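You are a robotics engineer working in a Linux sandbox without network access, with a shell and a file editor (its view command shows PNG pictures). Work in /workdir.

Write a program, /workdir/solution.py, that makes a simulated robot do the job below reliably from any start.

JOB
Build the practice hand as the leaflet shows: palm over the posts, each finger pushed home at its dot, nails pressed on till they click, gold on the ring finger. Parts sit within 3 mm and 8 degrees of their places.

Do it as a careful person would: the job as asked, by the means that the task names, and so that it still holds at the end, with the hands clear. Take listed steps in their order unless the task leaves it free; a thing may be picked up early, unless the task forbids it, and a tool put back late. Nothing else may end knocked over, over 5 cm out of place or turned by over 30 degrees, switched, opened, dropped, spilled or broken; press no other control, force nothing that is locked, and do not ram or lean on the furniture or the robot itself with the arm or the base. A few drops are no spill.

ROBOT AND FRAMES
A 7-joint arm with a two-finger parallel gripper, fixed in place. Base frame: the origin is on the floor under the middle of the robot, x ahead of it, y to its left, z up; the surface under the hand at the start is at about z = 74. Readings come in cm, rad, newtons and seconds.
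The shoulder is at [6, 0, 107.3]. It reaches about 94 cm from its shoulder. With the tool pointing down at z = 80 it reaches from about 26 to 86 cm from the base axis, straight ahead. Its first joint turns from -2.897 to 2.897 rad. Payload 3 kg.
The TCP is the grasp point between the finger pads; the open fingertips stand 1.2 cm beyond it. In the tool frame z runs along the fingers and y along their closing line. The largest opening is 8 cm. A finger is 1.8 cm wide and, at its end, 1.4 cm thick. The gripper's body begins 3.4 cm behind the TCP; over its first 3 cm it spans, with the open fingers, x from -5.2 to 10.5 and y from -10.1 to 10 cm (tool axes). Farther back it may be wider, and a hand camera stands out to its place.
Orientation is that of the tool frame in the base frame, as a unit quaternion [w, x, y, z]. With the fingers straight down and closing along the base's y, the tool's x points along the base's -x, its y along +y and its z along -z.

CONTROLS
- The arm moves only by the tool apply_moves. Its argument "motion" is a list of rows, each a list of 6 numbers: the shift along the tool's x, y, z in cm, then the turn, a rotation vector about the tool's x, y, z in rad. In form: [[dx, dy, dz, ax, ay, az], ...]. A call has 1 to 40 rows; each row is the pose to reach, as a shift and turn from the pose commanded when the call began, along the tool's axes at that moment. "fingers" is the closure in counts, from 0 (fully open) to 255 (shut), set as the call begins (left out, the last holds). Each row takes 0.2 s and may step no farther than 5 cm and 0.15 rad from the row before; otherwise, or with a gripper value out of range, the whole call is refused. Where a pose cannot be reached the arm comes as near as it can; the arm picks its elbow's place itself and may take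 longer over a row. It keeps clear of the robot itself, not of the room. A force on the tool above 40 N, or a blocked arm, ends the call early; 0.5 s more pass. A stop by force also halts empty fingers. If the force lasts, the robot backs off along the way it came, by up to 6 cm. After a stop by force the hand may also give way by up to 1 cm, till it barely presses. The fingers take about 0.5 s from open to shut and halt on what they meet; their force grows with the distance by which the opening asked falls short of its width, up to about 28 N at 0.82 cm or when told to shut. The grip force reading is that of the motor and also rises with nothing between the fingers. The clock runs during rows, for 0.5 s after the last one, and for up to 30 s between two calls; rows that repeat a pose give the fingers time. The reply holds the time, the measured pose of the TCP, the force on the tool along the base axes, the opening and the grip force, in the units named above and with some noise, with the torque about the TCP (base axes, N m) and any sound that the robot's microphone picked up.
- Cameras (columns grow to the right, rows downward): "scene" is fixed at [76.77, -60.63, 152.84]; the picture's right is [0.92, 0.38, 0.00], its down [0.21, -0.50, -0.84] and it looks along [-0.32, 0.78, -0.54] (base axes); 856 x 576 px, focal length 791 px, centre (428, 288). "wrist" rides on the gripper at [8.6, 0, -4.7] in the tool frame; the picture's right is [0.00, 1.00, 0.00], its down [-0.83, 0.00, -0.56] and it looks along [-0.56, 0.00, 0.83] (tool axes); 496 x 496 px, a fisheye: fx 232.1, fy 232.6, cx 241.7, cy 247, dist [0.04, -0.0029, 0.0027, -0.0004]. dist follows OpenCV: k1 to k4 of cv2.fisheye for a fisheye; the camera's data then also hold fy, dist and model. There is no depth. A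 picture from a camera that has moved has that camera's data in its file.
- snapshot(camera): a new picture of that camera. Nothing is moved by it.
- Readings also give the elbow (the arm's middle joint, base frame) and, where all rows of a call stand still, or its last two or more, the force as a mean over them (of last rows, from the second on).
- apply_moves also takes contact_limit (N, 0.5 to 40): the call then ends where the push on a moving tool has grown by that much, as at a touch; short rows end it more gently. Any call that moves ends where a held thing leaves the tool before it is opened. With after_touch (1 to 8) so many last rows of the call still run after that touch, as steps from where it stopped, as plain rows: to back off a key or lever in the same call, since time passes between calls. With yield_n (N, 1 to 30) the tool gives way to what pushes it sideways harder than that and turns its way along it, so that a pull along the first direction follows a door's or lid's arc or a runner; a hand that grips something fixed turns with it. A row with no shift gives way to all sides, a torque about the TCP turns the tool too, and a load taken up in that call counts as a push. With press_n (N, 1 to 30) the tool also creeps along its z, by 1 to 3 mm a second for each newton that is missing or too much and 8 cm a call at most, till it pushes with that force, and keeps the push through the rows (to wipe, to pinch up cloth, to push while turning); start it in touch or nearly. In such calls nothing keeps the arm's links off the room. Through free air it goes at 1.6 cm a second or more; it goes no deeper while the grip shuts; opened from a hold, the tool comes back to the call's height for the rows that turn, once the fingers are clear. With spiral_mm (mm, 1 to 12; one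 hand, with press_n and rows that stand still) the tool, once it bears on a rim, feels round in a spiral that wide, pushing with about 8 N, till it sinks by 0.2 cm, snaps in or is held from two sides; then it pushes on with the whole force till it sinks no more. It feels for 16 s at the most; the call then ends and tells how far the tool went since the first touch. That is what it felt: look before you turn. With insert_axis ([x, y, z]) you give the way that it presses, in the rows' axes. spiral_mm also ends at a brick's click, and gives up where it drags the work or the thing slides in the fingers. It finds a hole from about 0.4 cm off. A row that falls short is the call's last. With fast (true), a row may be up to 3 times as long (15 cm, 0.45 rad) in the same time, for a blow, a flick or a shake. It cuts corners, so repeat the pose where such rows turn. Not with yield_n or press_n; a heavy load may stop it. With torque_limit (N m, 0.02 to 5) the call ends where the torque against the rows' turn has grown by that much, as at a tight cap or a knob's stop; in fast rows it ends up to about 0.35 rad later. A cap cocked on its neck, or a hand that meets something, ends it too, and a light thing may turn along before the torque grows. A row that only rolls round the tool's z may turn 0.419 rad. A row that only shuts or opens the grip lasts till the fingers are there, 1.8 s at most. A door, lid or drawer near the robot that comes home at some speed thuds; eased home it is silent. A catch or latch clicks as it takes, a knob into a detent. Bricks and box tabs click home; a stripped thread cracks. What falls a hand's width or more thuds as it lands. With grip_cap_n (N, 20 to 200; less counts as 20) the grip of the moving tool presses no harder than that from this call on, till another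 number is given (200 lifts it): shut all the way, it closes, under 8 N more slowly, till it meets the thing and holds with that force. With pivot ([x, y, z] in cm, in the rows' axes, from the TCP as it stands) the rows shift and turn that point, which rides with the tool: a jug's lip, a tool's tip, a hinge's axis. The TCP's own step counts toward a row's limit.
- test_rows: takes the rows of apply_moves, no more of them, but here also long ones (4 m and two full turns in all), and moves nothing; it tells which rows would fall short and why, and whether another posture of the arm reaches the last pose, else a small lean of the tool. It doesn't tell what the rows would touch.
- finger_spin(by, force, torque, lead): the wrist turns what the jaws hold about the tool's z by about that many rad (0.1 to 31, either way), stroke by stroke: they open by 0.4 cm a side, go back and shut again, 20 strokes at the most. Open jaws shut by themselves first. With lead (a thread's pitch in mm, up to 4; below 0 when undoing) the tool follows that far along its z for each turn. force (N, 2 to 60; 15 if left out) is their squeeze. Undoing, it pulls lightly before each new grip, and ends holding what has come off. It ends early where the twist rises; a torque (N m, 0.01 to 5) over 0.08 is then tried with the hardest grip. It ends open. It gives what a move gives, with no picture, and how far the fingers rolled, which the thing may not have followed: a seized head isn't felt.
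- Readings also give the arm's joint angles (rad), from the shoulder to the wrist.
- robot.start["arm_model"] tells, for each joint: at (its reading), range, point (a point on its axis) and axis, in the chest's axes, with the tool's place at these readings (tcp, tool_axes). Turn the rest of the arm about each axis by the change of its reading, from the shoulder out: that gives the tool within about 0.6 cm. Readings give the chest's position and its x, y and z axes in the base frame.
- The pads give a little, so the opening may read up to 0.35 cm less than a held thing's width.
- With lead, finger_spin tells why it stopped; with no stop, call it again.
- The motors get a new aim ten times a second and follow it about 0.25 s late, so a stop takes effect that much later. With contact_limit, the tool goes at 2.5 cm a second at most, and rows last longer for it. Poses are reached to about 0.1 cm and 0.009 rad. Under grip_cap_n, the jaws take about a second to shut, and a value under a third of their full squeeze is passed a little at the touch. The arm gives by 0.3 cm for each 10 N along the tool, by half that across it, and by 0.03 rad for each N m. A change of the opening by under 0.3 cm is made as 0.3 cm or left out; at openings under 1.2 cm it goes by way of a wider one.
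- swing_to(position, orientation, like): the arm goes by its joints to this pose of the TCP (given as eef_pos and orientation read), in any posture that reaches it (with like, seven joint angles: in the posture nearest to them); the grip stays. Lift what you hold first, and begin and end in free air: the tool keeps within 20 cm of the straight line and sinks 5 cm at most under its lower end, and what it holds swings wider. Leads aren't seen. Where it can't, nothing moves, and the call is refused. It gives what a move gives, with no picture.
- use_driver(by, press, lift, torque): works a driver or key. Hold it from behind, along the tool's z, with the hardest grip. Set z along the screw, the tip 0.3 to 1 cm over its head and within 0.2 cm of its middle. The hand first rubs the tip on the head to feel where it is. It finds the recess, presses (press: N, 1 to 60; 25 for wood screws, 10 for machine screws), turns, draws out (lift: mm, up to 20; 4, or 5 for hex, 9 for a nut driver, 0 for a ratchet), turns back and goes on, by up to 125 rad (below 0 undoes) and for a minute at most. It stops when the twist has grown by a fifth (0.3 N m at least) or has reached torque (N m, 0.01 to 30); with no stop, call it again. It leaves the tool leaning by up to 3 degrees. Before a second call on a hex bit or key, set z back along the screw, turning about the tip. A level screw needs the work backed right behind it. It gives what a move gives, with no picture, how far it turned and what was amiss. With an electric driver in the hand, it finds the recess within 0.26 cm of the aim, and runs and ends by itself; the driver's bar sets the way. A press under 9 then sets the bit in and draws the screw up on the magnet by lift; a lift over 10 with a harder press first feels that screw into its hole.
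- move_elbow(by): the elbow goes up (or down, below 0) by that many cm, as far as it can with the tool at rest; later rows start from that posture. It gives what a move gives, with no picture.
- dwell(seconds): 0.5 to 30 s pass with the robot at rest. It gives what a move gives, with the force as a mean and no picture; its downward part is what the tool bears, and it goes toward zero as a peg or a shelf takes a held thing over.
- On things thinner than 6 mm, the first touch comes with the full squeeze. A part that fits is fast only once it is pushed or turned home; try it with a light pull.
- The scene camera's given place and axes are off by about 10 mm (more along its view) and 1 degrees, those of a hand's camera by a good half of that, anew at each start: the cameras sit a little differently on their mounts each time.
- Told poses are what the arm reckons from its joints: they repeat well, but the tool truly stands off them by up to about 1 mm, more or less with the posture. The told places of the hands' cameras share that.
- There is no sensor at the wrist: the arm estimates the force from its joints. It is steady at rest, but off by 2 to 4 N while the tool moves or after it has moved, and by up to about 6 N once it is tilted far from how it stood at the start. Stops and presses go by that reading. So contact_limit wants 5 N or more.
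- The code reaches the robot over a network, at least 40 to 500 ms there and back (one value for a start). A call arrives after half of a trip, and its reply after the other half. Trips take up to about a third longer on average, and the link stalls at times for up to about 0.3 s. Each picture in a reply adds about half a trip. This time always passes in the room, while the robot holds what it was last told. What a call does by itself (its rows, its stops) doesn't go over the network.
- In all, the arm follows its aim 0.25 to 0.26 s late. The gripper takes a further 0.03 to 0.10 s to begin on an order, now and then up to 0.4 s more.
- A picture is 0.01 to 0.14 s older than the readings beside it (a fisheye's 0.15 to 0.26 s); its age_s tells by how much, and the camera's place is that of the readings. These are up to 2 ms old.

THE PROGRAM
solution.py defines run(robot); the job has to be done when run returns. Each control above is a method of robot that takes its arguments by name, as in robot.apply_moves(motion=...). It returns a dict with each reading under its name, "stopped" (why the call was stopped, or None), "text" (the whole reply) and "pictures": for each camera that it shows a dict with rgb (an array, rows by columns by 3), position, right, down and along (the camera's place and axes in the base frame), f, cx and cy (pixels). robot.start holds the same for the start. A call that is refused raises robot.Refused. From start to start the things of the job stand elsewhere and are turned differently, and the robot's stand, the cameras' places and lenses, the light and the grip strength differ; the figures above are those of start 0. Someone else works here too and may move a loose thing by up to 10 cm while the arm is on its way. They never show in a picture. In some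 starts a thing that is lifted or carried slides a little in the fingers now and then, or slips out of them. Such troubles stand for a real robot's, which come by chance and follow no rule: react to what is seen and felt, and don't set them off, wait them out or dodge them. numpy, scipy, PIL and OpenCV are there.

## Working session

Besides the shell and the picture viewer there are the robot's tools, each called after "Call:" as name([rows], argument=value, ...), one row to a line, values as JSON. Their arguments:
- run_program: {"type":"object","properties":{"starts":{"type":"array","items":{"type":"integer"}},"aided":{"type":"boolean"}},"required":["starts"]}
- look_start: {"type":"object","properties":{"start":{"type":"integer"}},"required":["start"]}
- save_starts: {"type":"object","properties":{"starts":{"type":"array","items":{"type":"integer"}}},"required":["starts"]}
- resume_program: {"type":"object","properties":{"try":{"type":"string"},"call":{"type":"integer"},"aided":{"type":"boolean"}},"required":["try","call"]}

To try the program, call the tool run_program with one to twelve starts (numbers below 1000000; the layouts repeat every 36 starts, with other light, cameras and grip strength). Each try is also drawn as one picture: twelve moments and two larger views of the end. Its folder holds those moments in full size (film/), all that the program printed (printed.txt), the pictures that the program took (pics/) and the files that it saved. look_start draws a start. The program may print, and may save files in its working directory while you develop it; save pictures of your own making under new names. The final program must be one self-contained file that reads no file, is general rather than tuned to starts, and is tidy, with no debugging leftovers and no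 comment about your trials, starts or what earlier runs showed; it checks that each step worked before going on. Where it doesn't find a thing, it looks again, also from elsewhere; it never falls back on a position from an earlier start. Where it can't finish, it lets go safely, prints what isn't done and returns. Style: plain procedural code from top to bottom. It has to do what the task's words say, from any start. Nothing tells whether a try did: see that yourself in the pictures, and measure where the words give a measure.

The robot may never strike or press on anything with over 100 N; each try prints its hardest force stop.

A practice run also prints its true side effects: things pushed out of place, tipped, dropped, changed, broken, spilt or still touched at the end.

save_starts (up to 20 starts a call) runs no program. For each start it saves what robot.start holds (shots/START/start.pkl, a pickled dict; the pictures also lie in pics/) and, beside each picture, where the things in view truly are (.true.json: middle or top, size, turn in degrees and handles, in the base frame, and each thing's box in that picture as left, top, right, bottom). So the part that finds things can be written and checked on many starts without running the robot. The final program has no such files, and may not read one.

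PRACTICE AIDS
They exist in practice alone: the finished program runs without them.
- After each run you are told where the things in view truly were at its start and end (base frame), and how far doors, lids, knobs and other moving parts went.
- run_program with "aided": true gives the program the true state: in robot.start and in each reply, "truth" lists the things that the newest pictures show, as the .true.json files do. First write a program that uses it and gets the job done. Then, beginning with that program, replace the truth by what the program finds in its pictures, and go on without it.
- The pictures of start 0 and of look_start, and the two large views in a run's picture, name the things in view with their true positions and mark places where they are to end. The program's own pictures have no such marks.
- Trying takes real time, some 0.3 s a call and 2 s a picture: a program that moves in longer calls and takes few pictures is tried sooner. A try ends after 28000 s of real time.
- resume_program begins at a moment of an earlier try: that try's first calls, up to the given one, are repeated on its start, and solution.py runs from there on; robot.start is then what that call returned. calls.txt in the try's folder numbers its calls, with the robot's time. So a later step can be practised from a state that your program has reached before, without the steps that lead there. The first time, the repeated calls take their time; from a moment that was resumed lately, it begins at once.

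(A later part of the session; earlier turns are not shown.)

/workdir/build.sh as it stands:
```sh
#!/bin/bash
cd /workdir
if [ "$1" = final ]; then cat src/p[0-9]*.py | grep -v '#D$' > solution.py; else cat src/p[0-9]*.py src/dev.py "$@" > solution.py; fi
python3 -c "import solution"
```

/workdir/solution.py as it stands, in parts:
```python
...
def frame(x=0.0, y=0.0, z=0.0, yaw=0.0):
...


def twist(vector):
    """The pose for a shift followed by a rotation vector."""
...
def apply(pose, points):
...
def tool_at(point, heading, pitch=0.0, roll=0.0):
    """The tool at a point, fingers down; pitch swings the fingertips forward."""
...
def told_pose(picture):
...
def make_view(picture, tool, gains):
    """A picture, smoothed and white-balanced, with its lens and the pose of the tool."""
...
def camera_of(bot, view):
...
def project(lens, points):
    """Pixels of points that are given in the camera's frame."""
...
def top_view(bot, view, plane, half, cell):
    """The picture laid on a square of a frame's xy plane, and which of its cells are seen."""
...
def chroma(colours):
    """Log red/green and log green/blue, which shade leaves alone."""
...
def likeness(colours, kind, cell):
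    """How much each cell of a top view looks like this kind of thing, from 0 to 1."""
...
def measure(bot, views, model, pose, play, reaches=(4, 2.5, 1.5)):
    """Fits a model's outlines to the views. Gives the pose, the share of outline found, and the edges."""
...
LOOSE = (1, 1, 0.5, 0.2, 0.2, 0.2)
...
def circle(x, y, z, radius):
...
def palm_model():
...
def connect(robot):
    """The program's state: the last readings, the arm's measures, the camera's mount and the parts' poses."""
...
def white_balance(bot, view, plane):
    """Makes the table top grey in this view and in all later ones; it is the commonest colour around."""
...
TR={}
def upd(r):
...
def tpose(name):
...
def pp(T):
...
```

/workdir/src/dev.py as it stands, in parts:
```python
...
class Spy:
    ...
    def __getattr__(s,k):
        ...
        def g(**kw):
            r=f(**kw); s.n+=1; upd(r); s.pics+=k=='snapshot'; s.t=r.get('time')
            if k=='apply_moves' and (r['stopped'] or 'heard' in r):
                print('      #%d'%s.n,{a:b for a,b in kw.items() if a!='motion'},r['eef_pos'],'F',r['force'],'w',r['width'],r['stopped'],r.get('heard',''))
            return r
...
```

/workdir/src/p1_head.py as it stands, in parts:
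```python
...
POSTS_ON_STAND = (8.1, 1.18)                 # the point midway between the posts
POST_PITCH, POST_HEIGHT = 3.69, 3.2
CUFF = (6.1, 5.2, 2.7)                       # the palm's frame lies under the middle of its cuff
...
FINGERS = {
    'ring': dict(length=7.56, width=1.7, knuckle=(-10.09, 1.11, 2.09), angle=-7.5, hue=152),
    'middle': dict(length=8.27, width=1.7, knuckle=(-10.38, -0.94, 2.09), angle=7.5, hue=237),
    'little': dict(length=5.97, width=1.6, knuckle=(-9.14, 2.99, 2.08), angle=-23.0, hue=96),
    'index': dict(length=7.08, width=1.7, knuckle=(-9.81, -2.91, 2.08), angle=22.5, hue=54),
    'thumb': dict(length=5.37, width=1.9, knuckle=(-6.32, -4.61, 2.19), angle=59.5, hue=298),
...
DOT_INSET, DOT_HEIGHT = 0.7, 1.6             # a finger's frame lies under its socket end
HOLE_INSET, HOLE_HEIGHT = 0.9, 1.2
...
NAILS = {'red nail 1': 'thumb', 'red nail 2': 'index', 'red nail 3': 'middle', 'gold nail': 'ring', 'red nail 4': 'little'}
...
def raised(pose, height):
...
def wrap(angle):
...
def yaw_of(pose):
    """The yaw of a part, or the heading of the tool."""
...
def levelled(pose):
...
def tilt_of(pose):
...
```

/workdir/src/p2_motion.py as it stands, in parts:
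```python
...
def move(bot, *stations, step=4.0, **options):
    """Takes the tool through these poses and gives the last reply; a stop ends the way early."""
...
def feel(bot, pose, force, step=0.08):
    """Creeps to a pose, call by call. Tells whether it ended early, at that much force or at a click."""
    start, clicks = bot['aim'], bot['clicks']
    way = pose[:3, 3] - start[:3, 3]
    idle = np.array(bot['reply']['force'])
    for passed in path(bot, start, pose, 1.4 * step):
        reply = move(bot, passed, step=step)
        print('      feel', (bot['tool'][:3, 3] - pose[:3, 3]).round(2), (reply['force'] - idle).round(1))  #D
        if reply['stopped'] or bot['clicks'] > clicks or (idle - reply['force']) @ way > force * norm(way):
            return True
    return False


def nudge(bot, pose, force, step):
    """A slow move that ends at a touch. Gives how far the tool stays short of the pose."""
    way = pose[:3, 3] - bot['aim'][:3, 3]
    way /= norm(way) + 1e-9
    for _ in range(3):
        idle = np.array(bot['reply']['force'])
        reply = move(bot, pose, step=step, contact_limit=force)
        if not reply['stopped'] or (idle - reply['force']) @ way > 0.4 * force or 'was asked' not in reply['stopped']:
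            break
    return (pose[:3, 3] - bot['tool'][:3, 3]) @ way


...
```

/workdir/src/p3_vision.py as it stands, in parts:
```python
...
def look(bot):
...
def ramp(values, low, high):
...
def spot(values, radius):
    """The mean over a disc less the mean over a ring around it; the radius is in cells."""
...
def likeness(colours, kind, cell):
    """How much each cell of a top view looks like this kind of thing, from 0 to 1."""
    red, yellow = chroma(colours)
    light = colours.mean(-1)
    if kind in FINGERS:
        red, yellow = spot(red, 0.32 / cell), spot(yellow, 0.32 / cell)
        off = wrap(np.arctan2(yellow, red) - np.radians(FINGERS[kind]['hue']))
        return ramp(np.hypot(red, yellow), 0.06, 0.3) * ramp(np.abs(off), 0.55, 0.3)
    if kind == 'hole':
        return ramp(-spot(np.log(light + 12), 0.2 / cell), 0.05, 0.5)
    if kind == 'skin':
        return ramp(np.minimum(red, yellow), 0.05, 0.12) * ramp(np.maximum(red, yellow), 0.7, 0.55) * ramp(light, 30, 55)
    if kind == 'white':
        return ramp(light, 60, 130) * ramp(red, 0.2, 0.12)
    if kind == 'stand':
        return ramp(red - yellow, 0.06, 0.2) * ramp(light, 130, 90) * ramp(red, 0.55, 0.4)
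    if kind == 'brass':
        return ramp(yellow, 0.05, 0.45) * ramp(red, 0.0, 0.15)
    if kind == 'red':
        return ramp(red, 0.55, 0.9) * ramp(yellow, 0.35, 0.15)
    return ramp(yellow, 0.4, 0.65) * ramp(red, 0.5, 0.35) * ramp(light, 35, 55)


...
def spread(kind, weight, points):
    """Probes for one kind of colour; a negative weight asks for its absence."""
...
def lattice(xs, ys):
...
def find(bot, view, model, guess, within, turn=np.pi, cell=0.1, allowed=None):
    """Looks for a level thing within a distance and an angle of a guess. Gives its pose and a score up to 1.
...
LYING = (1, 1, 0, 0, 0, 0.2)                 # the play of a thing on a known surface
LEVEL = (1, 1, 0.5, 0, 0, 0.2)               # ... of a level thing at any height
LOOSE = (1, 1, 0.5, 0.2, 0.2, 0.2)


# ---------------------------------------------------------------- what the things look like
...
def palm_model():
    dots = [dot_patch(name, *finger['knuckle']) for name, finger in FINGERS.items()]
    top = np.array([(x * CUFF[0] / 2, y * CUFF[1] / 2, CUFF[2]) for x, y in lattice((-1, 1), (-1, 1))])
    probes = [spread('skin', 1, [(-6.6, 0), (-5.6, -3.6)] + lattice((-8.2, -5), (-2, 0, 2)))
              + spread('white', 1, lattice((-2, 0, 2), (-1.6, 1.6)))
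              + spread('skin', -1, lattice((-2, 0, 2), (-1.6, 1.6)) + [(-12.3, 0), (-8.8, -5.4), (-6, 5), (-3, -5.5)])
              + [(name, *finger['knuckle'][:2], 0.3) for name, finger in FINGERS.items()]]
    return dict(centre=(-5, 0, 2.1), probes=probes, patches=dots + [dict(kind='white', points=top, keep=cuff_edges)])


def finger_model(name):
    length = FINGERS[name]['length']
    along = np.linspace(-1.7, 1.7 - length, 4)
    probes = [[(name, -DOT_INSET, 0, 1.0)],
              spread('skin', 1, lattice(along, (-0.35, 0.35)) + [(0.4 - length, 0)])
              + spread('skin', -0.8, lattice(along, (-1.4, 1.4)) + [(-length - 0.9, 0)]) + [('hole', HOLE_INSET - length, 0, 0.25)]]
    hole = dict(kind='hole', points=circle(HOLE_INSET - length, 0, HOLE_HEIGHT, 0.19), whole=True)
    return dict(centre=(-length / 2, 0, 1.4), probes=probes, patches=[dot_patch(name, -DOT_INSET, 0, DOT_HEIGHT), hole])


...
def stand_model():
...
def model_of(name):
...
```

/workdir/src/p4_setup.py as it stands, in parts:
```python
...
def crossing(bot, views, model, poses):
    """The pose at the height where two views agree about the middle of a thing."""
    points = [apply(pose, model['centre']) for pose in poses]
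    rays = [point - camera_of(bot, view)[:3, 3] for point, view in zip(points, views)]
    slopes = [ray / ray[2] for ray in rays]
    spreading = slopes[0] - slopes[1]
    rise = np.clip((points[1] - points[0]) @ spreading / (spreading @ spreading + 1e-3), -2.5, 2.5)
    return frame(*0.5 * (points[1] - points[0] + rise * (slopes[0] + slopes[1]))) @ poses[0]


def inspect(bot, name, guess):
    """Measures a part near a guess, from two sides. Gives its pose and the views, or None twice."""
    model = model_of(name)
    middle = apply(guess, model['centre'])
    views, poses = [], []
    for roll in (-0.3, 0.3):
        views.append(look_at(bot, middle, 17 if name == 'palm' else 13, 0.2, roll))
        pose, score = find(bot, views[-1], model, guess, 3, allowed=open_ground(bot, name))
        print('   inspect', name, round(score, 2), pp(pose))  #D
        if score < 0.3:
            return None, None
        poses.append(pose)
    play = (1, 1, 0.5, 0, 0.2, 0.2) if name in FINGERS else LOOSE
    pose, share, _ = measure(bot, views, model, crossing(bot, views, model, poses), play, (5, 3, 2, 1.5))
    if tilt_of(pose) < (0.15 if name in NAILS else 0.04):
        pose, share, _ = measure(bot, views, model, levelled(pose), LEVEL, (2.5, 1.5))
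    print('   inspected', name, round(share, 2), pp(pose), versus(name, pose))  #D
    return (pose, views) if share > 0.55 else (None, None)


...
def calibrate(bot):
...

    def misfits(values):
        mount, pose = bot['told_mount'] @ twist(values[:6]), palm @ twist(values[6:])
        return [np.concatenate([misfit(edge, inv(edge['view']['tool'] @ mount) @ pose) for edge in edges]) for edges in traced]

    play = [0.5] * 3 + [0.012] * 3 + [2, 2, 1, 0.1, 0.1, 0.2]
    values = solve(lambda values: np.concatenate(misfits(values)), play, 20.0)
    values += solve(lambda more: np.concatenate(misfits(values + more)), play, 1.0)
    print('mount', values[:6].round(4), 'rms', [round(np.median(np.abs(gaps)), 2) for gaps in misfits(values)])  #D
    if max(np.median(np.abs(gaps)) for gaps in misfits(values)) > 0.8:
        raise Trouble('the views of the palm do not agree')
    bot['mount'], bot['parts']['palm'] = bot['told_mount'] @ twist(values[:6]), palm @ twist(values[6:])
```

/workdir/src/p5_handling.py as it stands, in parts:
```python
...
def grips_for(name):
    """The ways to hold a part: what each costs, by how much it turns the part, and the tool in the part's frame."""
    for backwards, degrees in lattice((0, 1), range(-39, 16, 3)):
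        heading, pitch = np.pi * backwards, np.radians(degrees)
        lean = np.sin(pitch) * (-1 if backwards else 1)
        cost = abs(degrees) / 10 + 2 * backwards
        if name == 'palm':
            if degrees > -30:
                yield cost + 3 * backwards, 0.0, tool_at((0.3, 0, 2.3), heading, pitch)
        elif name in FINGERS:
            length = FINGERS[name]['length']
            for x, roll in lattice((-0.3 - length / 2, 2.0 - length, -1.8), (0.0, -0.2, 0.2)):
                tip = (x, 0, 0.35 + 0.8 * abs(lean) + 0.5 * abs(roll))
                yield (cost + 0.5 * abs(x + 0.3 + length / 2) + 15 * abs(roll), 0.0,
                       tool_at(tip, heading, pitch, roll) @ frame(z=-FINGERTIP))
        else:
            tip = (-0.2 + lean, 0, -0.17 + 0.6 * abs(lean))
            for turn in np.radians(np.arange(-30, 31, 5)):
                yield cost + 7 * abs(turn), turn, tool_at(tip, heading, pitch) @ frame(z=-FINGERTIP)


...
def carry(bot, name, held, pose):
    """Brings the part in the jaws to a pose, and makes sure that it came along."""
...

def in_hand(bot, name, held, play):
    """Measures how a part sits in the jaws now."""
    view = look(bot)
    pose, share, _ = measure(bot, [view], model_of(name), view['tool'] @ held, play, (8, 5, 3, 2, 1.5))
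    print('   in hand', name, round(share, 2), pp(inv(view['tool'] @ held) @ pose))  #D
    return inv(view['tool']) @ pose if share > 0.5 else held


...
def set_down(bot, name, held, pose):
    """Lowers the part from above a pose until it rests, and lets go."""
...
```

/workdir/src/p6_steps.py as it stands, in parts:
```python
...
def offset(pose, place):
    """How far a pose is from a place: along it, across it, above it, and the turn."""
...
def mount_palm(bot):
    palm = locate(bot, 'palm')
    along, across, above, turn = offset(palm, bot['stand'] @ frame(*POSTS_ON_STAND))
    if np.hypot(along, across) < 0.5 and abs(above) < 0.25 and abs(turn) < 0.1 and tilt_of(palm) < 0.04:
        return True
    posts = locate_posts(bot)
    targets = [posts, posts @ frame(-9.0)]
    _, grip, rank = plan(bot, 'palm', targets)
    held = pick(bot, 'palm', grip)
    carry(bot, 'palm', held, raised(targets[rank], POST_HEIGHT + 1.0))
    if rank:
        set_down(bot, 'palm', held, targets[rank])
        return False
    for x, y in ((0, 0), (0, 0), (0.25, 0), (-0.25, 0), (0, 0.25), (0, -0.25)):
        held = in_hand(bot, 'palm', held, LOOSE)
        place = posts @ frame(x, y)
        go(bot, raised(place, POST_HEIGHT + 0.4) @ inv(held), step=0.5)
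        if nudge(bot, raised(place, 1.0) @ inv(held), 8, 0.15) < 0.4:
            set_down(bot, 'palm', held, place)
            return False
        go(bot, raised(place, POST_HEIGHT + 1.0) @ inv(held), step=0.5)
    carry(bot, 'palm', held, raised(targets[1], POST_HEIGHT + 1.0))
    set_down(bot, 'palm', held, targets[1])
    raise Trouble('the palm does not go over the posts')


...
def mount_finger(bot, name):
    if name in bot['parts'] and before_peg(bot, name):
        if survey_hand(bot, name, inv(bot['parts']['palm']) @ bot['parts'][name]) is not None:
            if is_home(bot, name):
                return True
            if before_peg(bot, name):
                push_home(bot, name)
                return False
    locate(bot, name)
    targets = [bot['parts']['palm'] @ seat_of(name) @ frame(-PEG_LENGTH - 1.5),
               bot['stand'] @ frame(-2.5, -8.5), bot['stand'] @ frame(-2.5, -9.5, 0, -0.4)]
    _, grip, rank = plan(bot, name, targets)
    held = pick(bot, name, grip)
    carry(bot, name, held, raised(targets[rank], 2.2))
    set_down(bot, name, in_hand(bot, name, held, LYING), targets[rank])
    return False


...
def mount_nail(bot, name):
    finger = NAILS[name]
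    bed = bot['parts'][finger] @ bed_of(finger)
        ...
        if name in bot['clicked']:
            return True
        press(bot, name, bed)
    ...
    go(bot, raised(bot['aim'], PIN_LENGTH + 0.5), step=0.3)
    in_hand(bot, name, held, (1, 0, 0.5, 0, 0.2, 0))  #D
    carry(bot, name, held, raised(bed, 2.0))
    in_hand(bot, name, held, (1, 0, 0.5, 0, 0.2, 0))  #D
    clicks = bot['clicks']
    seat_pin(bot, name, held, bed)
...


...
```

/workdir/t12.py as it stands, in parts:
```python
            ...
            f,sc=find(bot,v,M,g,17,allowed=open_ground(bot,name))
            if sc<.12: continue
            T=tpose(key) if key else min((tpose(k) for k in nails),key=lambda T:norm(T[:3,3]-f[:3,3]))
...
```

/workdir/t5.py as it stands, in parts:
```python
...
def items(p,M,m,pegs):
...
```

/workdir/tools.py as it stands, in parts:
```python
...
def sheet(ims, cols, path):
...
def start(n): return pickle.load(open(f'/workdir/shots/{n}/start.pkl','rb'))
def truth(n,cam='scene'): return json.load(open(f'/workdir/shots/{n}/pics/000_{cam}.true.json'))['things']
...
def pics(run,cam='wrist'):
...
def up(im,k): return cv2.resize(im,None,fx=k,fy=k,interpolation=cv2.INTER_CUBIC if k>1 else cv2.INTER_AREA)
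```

```bash
cd /workdir && python3 - <<'E'
s=open('src/p3_vision.py').read()
s=s.replace('''        return ramp(-spot(np.log(light + 12), 0.2 / cell), 0.05, 0.5)
''','''        disc = cv2.getStructuringElement(cv2.MORPH_ELLIPSE, (2 * round(0.4 / cell) + 1,) * 2)
        depth = cv2.morphologyEx(np.log(light + 12), cv2.MORPH_BLACKHAT, disc)
        return cv2.dilate(ramp(depth, 0.2, 0.5), np.ones((3, 3)))
''')
s=s.replace('''(-6, 5), (-3, -5.5)])
              + [(name, *finger['knuckle'][:2], 0.3) for name, finger in FINGERS.items()]]''','''(-6, 5), (-3, -5.5)]),
              [('skin', -6.6, 0, 1.0)] + [(name, *finger['knuckle'][:2], 1.0) for name, finger in FINGERS.items()]]''')
a=s.index("    probes = [[(name, -DOT_INSET, 0, 1.0)],"); b=s.index("    hole = dict(kind='hole'")
s=s[:a]+'''    probes = [[(name, -DOT_INSET, 0, 1.0)], [('hole', HOLE_INSET - length, 0, 1.0), ('skin', -length / 2, 0, 0.4)],
              spread('skin', 1, lattice(along, (-0.25, 0.25)) + [(0.4 - length, 0)])
              + spread('skin', -0.5, lattice(along, (-1.7, 1.7)) + [(-length - 1.2, 0)])]
'''+s[b:]
open('src/p3_vision.py','w').write(s)
E
./build.sh; sed -i 's/if sc<.12: continue/if sc<.2: continue/; s/\[::2\]/[1::2]/' t12.py; python3 t12.py
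```

```text
27 002  0.9s
27 007  pal 0.99(-1@14) gol 0.75(177@18) red 0.71(-172@19) 1.4s
27 012  pal 0.99(-1@14) rin 0.22 FALSE gol 0.81(-4@15) red 0.84(-1@15) 1.2s
27 017  pal 0.98(-1@14) gol 0.55(-12@19) red 0.79(-163@20) 1.2s
27 021  pal 0.99(0@13) mid 0.30 FALSE ind 0.23 FALSE gol 0.64(-8@20) red 0.73(-170@24) 1.3s
27 026  pal 0.99(-1@12) gol 0.83(-5@14) red 0.85(-1@13) 1.3s
27 031  pal 0.98(-2@11) gol 0.80(-2@9) red 0.88(-1@10) 1.8s
27 036  pal 0.98(-1@14) rin 0.24 FALSE gol 0.67(2@13) red 0.89(-1@12) 1.6s
27 042  gol 0.72(-2@19) red 0.84(-1@11) 1.2s
27 047  gol 0.71(179@22) red 0.82(-2@12) 1.2s
27 052  red 0.61(-44@14) 1.4s
27 056  pal 0.46(-3@22) gol 0.75(11@17) red 0.85(1@10) 1.6s
27 064  1.2s
27 068  1.0s
27 073  1.2s
27 079  rin 0.77(-0@10) lit 0.69(-8@17) thu 0.86(-5@12) 1.3s
27 083  rin 0.78(3@13) mid 0.76(0@10) lit 0.86(-3@11) ind 0.88(-5@13) thu 0.76(4@10) 1.5s
27 088  mid 0.22 FALSE lit 0.69(11@11) ind 0.73(4@10) thu 0.56(9@16) 1.7s
27 093  pal 0.31 FALSE rin 0.81(5@17) mid 0.99(1@11) lit 0.98(0@9) ind 0.98(-2@10) thu 0.90(6@13) 1.5s
27 098  pal 0.27 FALSE lit 0.21(-0@15) ind 0.33 FALSE thu 0.43(6@15) 1.2s
27 104  rin 0.82(-7@12) mid 0.73(-13@20) lit 0.37 FALSE thu 0.91(-13@16) 1.3s
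24 002  1.3s
24 007  pal 0.98(-0@14) red 0.83(-22@22) 1.5s
24 011  pal 0.93(1@14) gol 0.30(150@17) red 0.79(-3@15) 1.2s
24 016  pal 0.98(-1@12) gol 0.66(-1@21) red 0.81(-164@20) 1.2s
24 021  pal 0.96(-1@11) thu 0.24 FALSE gol 0.75(-2@19) red 0.76(7@20) 1.2s
24 026  pal 0.97(0@13) gol 0.78(-2@17) red 0.83(-12@13) 1.7s
24 030  pal 0.98(0@13) gol 0.83(1@12) red 0.87(-1@10) 1.7s
24 035  pal 0.81(-0@14) gol 0.77(1@12) red 0.83(1@13) 1.8s
24 042  gol 0.54(-172@19) red 0.79(2@10) 1.2s
24 046  gol 0.45(0@22) red 0.74(-0@12) 1.1s
24 051  pal 0.28(4@24) red 0.58(115@13) 1.7s
24 056  pal 0.28(3@21) thu 0.23 FALSE gol 0.55(19@16) red 0.83(2@12) 1.4s
24 063  0.8s
24 068  0.8s
24 073  1.0s
24 079  rin 0.51(1@10) lit 0.58 FALSE thu 0.64(-2@11) 1.1s
24 083  pal 0.21 FALSE rin 0.62(18@13) mid 0.50(4@9) lit 0.62(-10@10) ind 0.65(-21@13) thu 0.62(22@10) 1.2s
24 088  lit 0.71(16@11) ind 0.66(8@10) thu 0.59 FALSE 1.1s
24 093  pal 0.33 FALSE rin 0.63 FALSE mid 0.98(3@10) lit 0.68(6@9) ind 0.87(-1@9) thu 0.57 FALSE 1.2s
24 098  1.1s
24 103  pal 0.28 FALSE rin 0.83(-6@11) mid 0.39 FALSE thu 0.29 FALSE 1.4s
6 002  0.7s
6 007  pal 0.90(-1@15) gol 0.32 FALSE red 0.64(149@20) 1.2s
6 012  pal 0.98(-1@15) gol 0.82(-5@19) red 0.76(-155@16) 1.1s
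6 017  pal 0.97(-2@13) gol 0.66(170@22) red 0.62(-164@23) 1.4s
6 022  pal 0.92(-2@12) gol 0.69(-3@19) red 0.65(-3@21) 1.5s
6 027  pal 0.94(-1@15) gol 0.82(175@19) red 0.74(176@21) 1.7s
6 032  pal 0.97(-0@14) gol 0.85(-2@13) red 0.86(-2@10) 1.8s
6 037  pal 0.83(-1@15) gol 0.69(0@13) red 0.86(-1@14) 1.9s
6 044  gol 0.76(-3@20) red 0.82(-0@11) 1.2s
6 048  gol 0.66(-179@23) red 0.81(-1@13) 1.1s
6 054  pal 0.20 FALSE red 0.56(80@14) 1.8s
6 059  pal 0.27(1@22) thu 0.22 FALSE gol 0.61(8@18) red 0.83(-1@11) 1.6s
6 066  ind 0.34 FALSE 1.3s
6 071  1.1s
6 076  ind 0.47(5@24) 1.3s
6 083  rin 0.72(-1@11) lit 0.50(-8@17) thu 0.72(-2@12) 1.4s
6 087  pal 0.21 FALSE rin 0.79(2@13) mid 0.89(-0@10) lit 0.91(-2@11) ind 0.77(-4@14) thu 0.84(2@11) 1.5s
6 092  lit 0.72(12@12) ind 0.69(8@11) thu 0.54 FALSE 1.5s
6 097  pal 0.32 FALSE rin 0.75(5@18) mid 0.98(2@11) lit 0.98(1@10) ind 0.97(-1@10) thu 0.93(7@14) 1.3s
6 102  pal 0.25 FALSE lit 0.35(-3@15) thu 0.23(5@16) 1.0s
6 107  rin 0.90(-6@13) mid 0.25(-18@21) lit 0.26 FALSE thu 0.80(-13@17) 1.3s
```

```bash
cd /workdir && cat > t13.py <<'E'
from tools import *
from solution import *
cal=pickle.load(open('tmp/cal.pkl','rb')); ims=[]
for n,k in ((24,'083'),(24,'093'),(6,'092')):
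    s=start(n)
    class R: start=s
    bot=connect(R); TR.clear()
    for c in ('scene','wrist'): upd(dict(truth=truth(n,c)))
    bot['stand']=tpose('stand'); bot['mount']=bot['told_mount']@twist(cal[n][:6])
    v=make_view(s['pictures']['wrist'],bot['tool'],np.ones(3)); v['opening']=8; white_balance(bot,v,bot['stand']); print(bot['gains'])
    p=[p for p in pics('005_start%d'%n) if p['file'][:3]==k][0]
    v=make_view(p,told_pose(p)@inv(bot['told_mount']),bot['gains']); v['opening']=8
    c,seen=top_view(bot,v,tpose('middle')@frame(-4,0,1.4),12,.1)
    ims+=[np.uint8(np.clip(c,0,255))]+[np.uint8(255*np.dstack([likeness(c,k,.1)*seen]*3)) for k in ('skin','hole','thumb')]
    print(np.array(chroma(c[120,120])),c[120,120])
sheet([up(i,1.2) for i in ims],4,'tmp/a.png')
E
python3 t13.py
```

```text
[0.923 0.994 1.098]
[0.117 0.092] [199.452 176.17  159.652]
[0.923 0.994 1.098]
[0.28 0.2 ] [134.199  98.448  78.412]
[1.042 0.994 0.967]
[0.166 0.139] [244.246 204.976 176.884]
```

View /workdir/tmp/a.png

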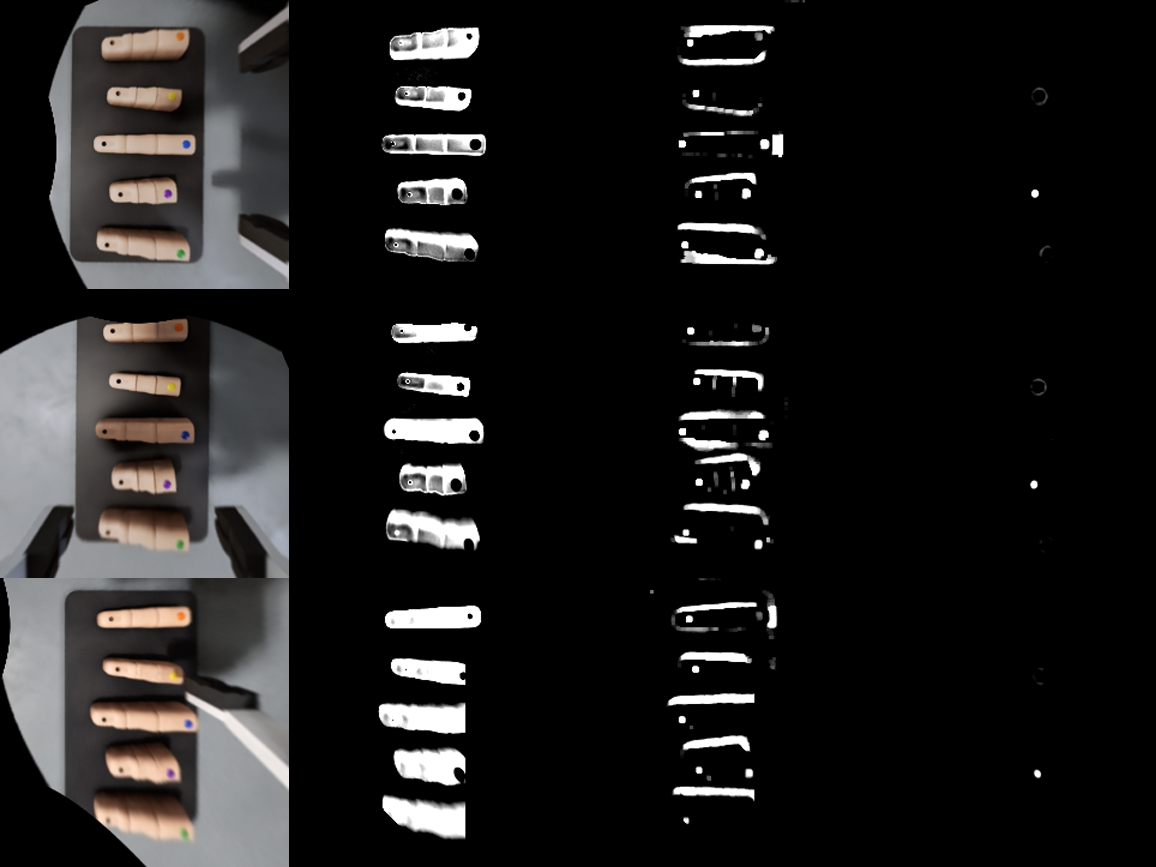

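```bash
cd /workdir && python3 - <<'E'
s=open('src/p3_vision.py').read()
s=s.replace('''        depth = cv2.morphologyEx(np.log(light + 12), cv2.MORPH_BLACKHAT, disc)
        return cv2.dilate(ramp(depth, 0.2, 0.5), np.ones((3, 3)))
''','''        filled = cv2.morphologyEx(colours, cv2.MORPH_CLOSE, disc)
        depth = np.log((filled.mean(-1) + 12) / (light + 12))
        return cv2.dilate(ramp(depth, 0.2, 0.5) * likeness(filled, 'skin', cell), np.ones((3, 3)))
''')
s=s.replace('''        return ramp(np.minimum(red, yellow), 0.05, 0.12) * ramp(np.maximum(red, yellow), 0.7, 0.55) * ramp(light, 30, 55)
''','''        warmth = np.minimum(red, yellow) / (1 - 0.45 * ramp(light, 120, 200))
        return ramp(warmth, 0.05, 0.12) * ramp(np.maximum(red, yellow), 0.7, 0.55) * ramp(light, 30, 55)
''')
open('src/p3_vision.py','w').write(s)
E
./build.sh; python3 t12.py | sed -e 's/gol [^r]*//; s/red .*//' | awk 'NF>3'
```

```text
27 007  pal 0.99(-1@14) 
27 012  pal 0.99(-1@14) 
27 017  pal 0.98(-1@14) 
27 021  pal 0.99(0@13) 
27 026  pal 0.99(-1@12) 
27 031  pal 0.98(-2@11) 
27 036  pal 0.98(-1@14) rin 0.24 FALSE 
27 056  pal 0.46(-3@22) 
27 079  rin 0.84(-2@10) lit 0.69(-8@17) thu 0.86(-5@12) 1.4s
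27 083  rin 0.90(3@13) mid 0.94(-0@10) lit 0.94(-3@11) ind 0.89(-5@13) thu 0.95(2@10) 1.2s
27 088  lit 0.77(1@11) ind 0.76(-0@10) thu 0.64(9@16) 1.3s
27 093  pal 0.31 FALSE rin 0.93(5@17) mid 0.99(1@11) lit 0.98(0@9) ind 0.98(-2@10) thu 0.98(6@13) 1.1s
27 098  pal 0.30 FALSE mid 0.23(-1@14) ind 0.48 FALSE thu 0.23(7@15) 1.0s
27 104  rin 0.82(-7@12) mid 0.72(-13@20) lit 0.37 FALSE thu 0.91(-13@16) 1.5s
24 002  ind 0.28(3@35) 1.4s
24 007  pal 0.98(-0@14) 
24 011  pal 0.94(1@14) 
24 016  pal 0.98(-1@12) 
24 021  pal 0.96(-1@11) 
24 026  pal 0.97(0@13) 
24 030  pal 0.98(0@13) 
24 035  pal 0.87(0@14) 
24 051  pal 0.28(3@24) 
24 056  pal 0.28(3@21) 
24 079  rin 0.74(1@10) lit 0.47(-7@17) thu 0.74(-2@11) 1.4s
24 083  pal 0.22 FALSE rin 0.84(4@13) mid 0.83(0@9) lit 0.92(-2@10) ind 0.78(-3@13) thu 0.90(2@10) 1.1s
24 088  lit 0.68(2@11) ind 0.80(1@10) thu 0.51(10@16) 1.0s
24 093  pal 0.33 FALSE rin 0.77(7@16) mid 0.98(3@10) lit 0.95(2@9) ind 0.94(-1@9) thu 0.96(6@13) 1.2s
24 098  pal 0.24 FALSE 1.1s
24 103  pal 0.28 FALSE rin 0.83(-6@11) thu 0.41(-12@15) 1.4s
6 007  pal 0.80(-1@15) 
6 012  pal 0.91(-1@15) 
6 017  pal 0.86(-2@13) 
6 022  pal 0.80(-2@12) 
6 027  pal 0.86(-1@15) 
6 032  pal 0.83(-1@14) 
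6 037  pal 0.75(-1@15) 
6 059  pal 0.24(-0@22) 
6 076  ind 0.47(5@24) 1.4s
6 083  rin 0.75(-1@11) lit 0.50(-8@17) thu 0.72(-2@12) 1.1s
6 087  pal 0.21 FALSE rin 0.86(2@13) mid 0.92(-1@10) lit 0.92(-2@11) ind 0.77(-4@14) thu 0.91(2@11) 1.2s
6 092  lit 0.74(0@12) ind 0.64(-0@11) thu 0.55(8@17) 1.2s
6 097  pal 0.32 FALSE rin 0.81(5@18) mid 0.98(2@11) lit 0.98(1@10) ind 0.97(-1@10) thu 0.95(7@14) 1.2s
6 102  pal 0.26 FALSE mid 0.23(-0@15) 1.0s
6 107  rin 0.90(-6@13) mid 0.25(-18@21) lit 0.26 FALSE thu 0.81(-13@17) 1.1s
```

```bash
cd /workdir && cat > dv.py <<'E'
from tools import *
from solution import *
def load(run,state=None):
    f=sorted(glob.glob(f'runs/{run}/state_*.pkl'),key=lambda f:int(f.split('_')[-1][:-4]))
    bot=pickle.load(open(f[0] if state is None else f'runs/{run}/state_{state}.pkl','rb'))
    P={int(p['file'].split('_')[0]):p for p in pics(run)}
    def V(k,op=8):
        p=P[k]; v=make_view(p,told_pose(p)@inv(bot['told_mount']),bot['gains']); v['opening']=op; return v
    return bot,P,V
def draw(bot,v,edges,pose,k=2,box=None):
    im=up(np.uint8(np.clip(v['image'],0,255)),k); cam=inv(camera_of(bot,v))@pose
    for e in edges:
        if e['view'] is not v: continue
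        for q in project(v['lens'],apply(cam,e['points'])): cv2.circle(im,tuple(np.int32((q+.5)*k)),1,(0,255,0),-1)
        for q in e['edges']: cv2.circle(im,tuple(np.int32((q+.5)*k)),1,(0,0,255),-1)
    if box: c=np.int32(project(v['lens'],apply(cam,[-.6,0,.2]))*k); c=np.maximum(c,box*k); im=im[c[1]-box*k:c[1]+box*k,c[0]-box*k:c[0]+box*k]
    return im
E
cat > t14.py <<'E'
from dv import *
bot,P,V=load('012_start24')
v=V(98,5.18); held=inv(tool_at((.28,0,2.3),0)); M=palm_model(); g=v['tool']@held
for R in ((8,5,3,2,1.5),(4,2.5,1.5),(6,4,2.5,1.5)):
    p,sh,e=measure(bot,[v],M,g,LOOSE,R); print(R,round(sh,2),pp(inv(g)@p),[(x['patch']['kind'],len(x['points']),x['sought']) for x in e])
p0,sh,e=measure(bot,[v],M,g,(1e-6,0,0,0,0,0),(5,)); 
Image.fromarray(draw(bot,v,e,p0)).save('tmp/a.png')
E
python3 t14.py
```

```text
(8, 5, 3, 2, 1.5) 0.33 (-0.23 -0.27 -0.09 | -1.8 lean -12.7 -0.3) [('little', 15, 38), ('thumb', 4, 42), ('white', 67, 134)]
(4, 2.5, 1.5) 0.27 (-0.22 -0.26 -0.07 | -1.7 lean -12.8 -0.7) [('little', 6, 38), ('thumb', 0, 42), ('white', 63, 134)]
(6, 4, 2.5, 1.5) 0.32 (-0.27 -0.30 -0.04 | -1.7 lean -14.2 -0.4) [('little', 15, 37), ('thumb', 7, 43), ('white', 62, 133)]
```

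View /workdir/tmp/a.png

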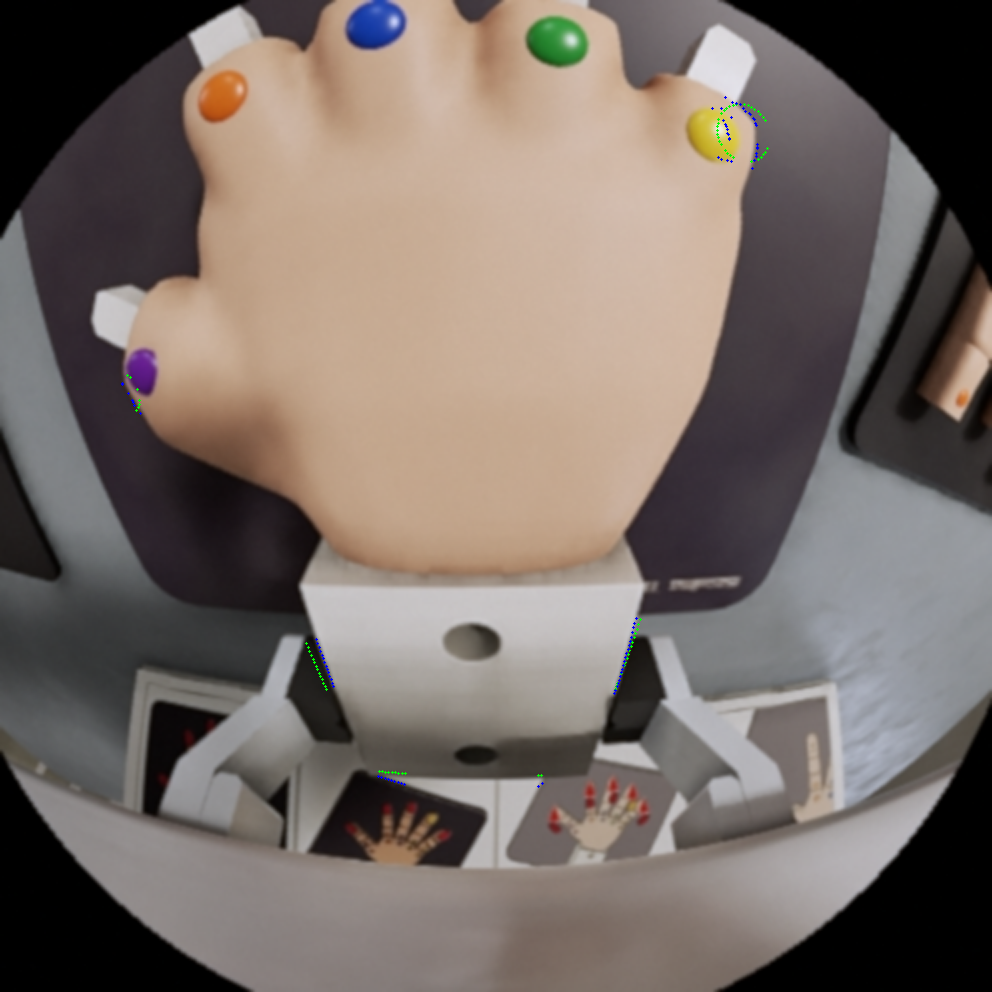

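```bash
cd /workdir && cat > t14.py <<'E'
from dv import *
bot,P,V=load('012_start24')
def test(v,held):
    M=palm_model(); g=v['tool']@held
    for r in (.42,):
        M['patches']=palm_model()['patches']+[dict(kind='hole',points=circle(x,0,2.7,r),whole=True) for x in (-1.845,1.845)]
        M['centre']=(0.3,0,1.8)
        p,sh,e=measure(bot,[v],M,g,(1,0,.5,0,.2,0),(16,12,8,5)); print(round(sh,2),pp(inv(g)@p))
        p,sh,e=measure(bot,[v],M,p,LOOSE); print(round(sh,2),pp(inv(g)@p),[(x['patch']['kind'],len(x['points']),x['sought'],np.mean(np.sum((project(v['lens'],apply(inv(camera_of(bot,v))@p,x['points']))-x['edges'])*x['normals'],1)).round(1)) for x in e])
    return draw(bot,v,e,p)
Image.fromarray(test(V(98,5.18),inv(tool_at((.28,0,2.3),0)))).save('tmp/a.png')
E
python3 t14.py
```

```text
0.39 (0.08 0.00 -0.00 | -0.0 lean -0.0 -5.1)
0.7 (0.07 0.07 -0.08 | 0.3 lean -0.3 -4.7) [('ring', 43, 43, np.float64(-0.3)), ('little', 41, 41, np.float64(-0.6)), ('index', 35, 38, np.float64(-0.3)), ('thumb', 21, 34, np.float64(-0.6)), ('white', 53, 120, np.float64(-0.2)), ('hole', 42, 42, np.float64(-0.9)), ('hole', 27, 27, np.float64(-0.4))]
```

View /workdir/tmp/a.png

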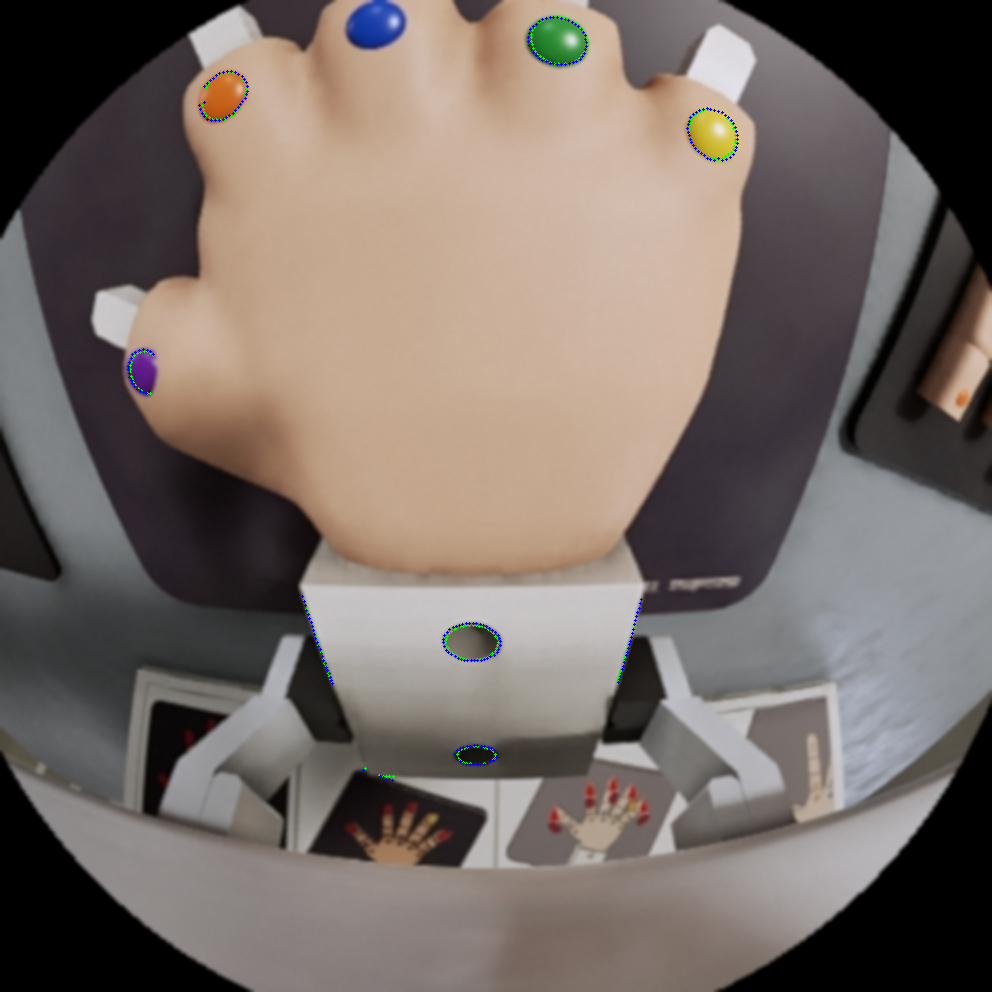

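```bash
cd /workdir && python3 - <<'E'
def sub(f,old,new):
    s=open(f).read(); assert old in s,(f,old); open(f,'w').write(s.replace(old,new))
sub('src/p3_vision.py','''def finger_model(name):''','''def held_palm_model():
    """The palm as it hangs in the jaws, where the holes in its cuff show dark."""
    holes = [dict(kind='hole', points=circle(x, 0, CUFF[2], 0.44), whole=True) for x in (-POST_PITCH / 2, POST_PITCH / 2)]
    return dict(centre=(-1.2, 0, 1.8), patches=palm_model()['patches'] + holes)


def finger_model(name):''')
sub('src/p3_vision.py','''LOOSE = (1, 1, 0.5, 0.2, 0.2, 0.2)
''','''LOOSE = (1, 1, 0.5, 0.2, 0.2, 0.2)
SLIDING = (1, 0, 0.5, 0, 0.2, 0)             # ... of a thing between the pads
''')
sub('src/p4_setup.py','''    return frame(*0.5 * (points[1] - points[0] + rise * (slopes[0] + slopes[1]))) @ poses[0]
''','''    turn = wrap(yaw_of(poses[1]) - yaw_of(poses[0]))
    yaw = yaw_of(poses[0]) + 0.5 * (turn if abs(turn) < np.pi / 2 else wrap(turn + np.pi))
    return frame(*0.5 * (points[0] + points[1] + rise * (slopes[0] + slopes[1])), yaw) @ inv(frame(*model['centre']))
''')
sub('src/p4_setup.py','''    play = (1, 1, 0.5, 0, 0.2, 0.2) if name in FINGERS else LOOSE
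    pose, share, _ = measure(bot, views, model, crossing(bot, views, model, poses), play, (5, 3, 2, 1.5))
    if tilt_of(pose) < (0.15 if name in NAILS else 0.04):
        pose, share, _ = measure(bot, views, model, levelled(pose), LEVEL, (2.5, 1.5))
''','''    centre, play = frame(*model['centre']), (1, 1, 0.5, 0, 0.2, 0.2) if name in FINGERS else LOOSE
    guesses = [crossing(bot, views, model, poses) @ centre @ frame(yaw=turn) @ inv(centre)
               for turn in ((0, np.pi) if name in NAILS else (0,))]
    pose, share, _ = max((measure(bot, views, model, pose, play, (5, 3, 2, 1.5)) for pose in guesses), key=lambda fit: fit[1])
    print('   loose fit', round(share, 2), pp(pose))  #D
    if tilt_of(pose) < (0.04 if name == 'palm' else 0.12):
        pose, share, _ = measure(bot, views, model, levelled(pose @ centre) @ inv(centre), LEVEL, (3, 2, 1.5))
''')
sub('src/p2_motion.py','''        idle = np.array(bot['reply']['force'])
        reply = move(bot, pose, step=step, contact_limit=force)
        if not reply['stopped'] or (idle - reply['force']) @ way > 0.4 * force or 'was asked' not in reply['stopped']:
            break
''','''        start = bot['tool'][:3, 3]
        reply = move(bot, pose, step=step, contact_limit=force)
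        gone, left = (bot['tool'][:3, 3] - start) @ way, (pose[:3, 3] - bot['tool'][:3, 3]) @ way
        if 'was asked' not in str(reply['stopped']) or gone < 0.1 or left < 0.25:
            break
''')
sub('src/p2_motion.py','''    return (pose[:3, 3] - bot['tool'][:3, 3]) @ way
''','''    return left
''')
sub('src/p5_handling.py','tool_at((0.3, 0, 2.3), heading, pitch)','tool_at((-1.2, 0, 2.3), heading, pitch)')
sub('src/p5_handling.py','''def in_hand(bot, name, held, play):
    """Measures how a part sits in the jaws now."""
    view = look(bot)
    pose, share, _ = measure(bot, [view], model_of(name), view['tool'] @ held, play, (8, 5, 3, 2, 1.5))
    print('   in hand', name, round(share, 2), pp(inv(view['tool'] @ held) @ pose))  #D
    return inv(view['tool']) @ pose if share > 0.5 else held
''','''def palm_in_hand(bot, view, held):
    """Measures how the palm sits in the jaws now."""
    pose = measure(bot, [view], held_palm_model(), view['tool'] @ held, SLIDING, (20, 16, 12, 8, 5))[0]
    pose, share, _ = measure(bot, [view], held_palm_model(), pose, LOOSE)
    print('   in hand palm', round(share, 2), pp(inv(view['tool'] @ held) @ pose))  #D
    return inv(view['tool']) @ pose if share > 0.5 else held


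def nail_in_hand(bot, view, name, held):
    pose, share, _ = measure(bot, [view], model_of(name), view['tool'] @ held, (1, 0, 0.1, 0, 0.05, 0), (5, 3, 2, 1.5))
    print('   in hand', name, round(share, 2), pp(inv(view['tool'] @ held) @ pose))  #D
    return inv(view['tool']) @ pose if share > 0.5 else held
''')
sub('src/p6_steps.py',"held = in_hand(bot, 'palm', held, LOOSE)","held = palm_in_hand(bot, look(bot), held)")
sub('src/p6_steps.py',"set_down(bot, name, in_hand(bot, name, held, LYING), targets[rank])","set_down(bot, name, held, targets[rank])")
sub('src/p6_steps.py','''    in_hand(bot, name, held, (1, 0, 0.5, 0, 0.2, 0))  #D
    carry(bot, name, held, raised(bed, 2.0))
    in_hand(bot, name, held, (1, 0, 0.5, 0, 0.2, 0))  #D
''','''    nail_in_hand(bot, look(bot), name, held)  #D
    carry(bot, name, held, raised(bed, 2.0))
    view = look(bot)
    nail_in_hand(bot, view, name, held)  #D
    hole = dict(centre=(0, 0, 0), patches=[dict(kind='hole', points=circle(0, 0, 0, 0.19), whole=True)])  #D
    seen, share, _ = measure(bot, [view], hole, bed, (1, 1, 0, 0, 0, 0))  #D
    print('   hole', round(share, 2), pp(inv(bed) @ seen))  #D
''')
sub('src/p6_steps.py','''    along, across, above, turn = offset(palm, bot['stand'] @ frame(*POSTS_ON_STAND))
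    if np.hypot(along, across) < 0.5 and abs(above) < 0.25 and abs(turn) < 0.1 and tilt_of(palm) < 0.04:
        return True
''','''    stand, score = find(bot, bot['views']['palm'][0], stand_model(), bot['stand'], 2, 0.15, 0.25)
    along, across, above, turn = offset(palm, stand @ frame(*POSTS_ON_STAND))
    print('   stand by palm', round(score, 2), pp(inv(bot['stand']) @ stand))  #D
    if score > 0.35 and np.hypot(along, across) < 1.2 and abs(above) < 0.25 and abs(turn) < 0.15 and tilt_of(palm) < 0.04:
        return True
''')
sub('src/p4_setup.py',"[round(np.median(np.abs(gaps)), 2) for gaps in misfits(values)]","np.round([np.median(np.abs(gaps)) for gaps in misfits(values)], 2)")
sub('src/dev.py',"r['width'],r['stopped'],r.get('heard','')","r['width'],str(r['stopped']).replace('stopped in ','').replace('the force on the tool ','')[:40],r.get('heard','')")
E
./build.sh
```

```text
(no output)
```

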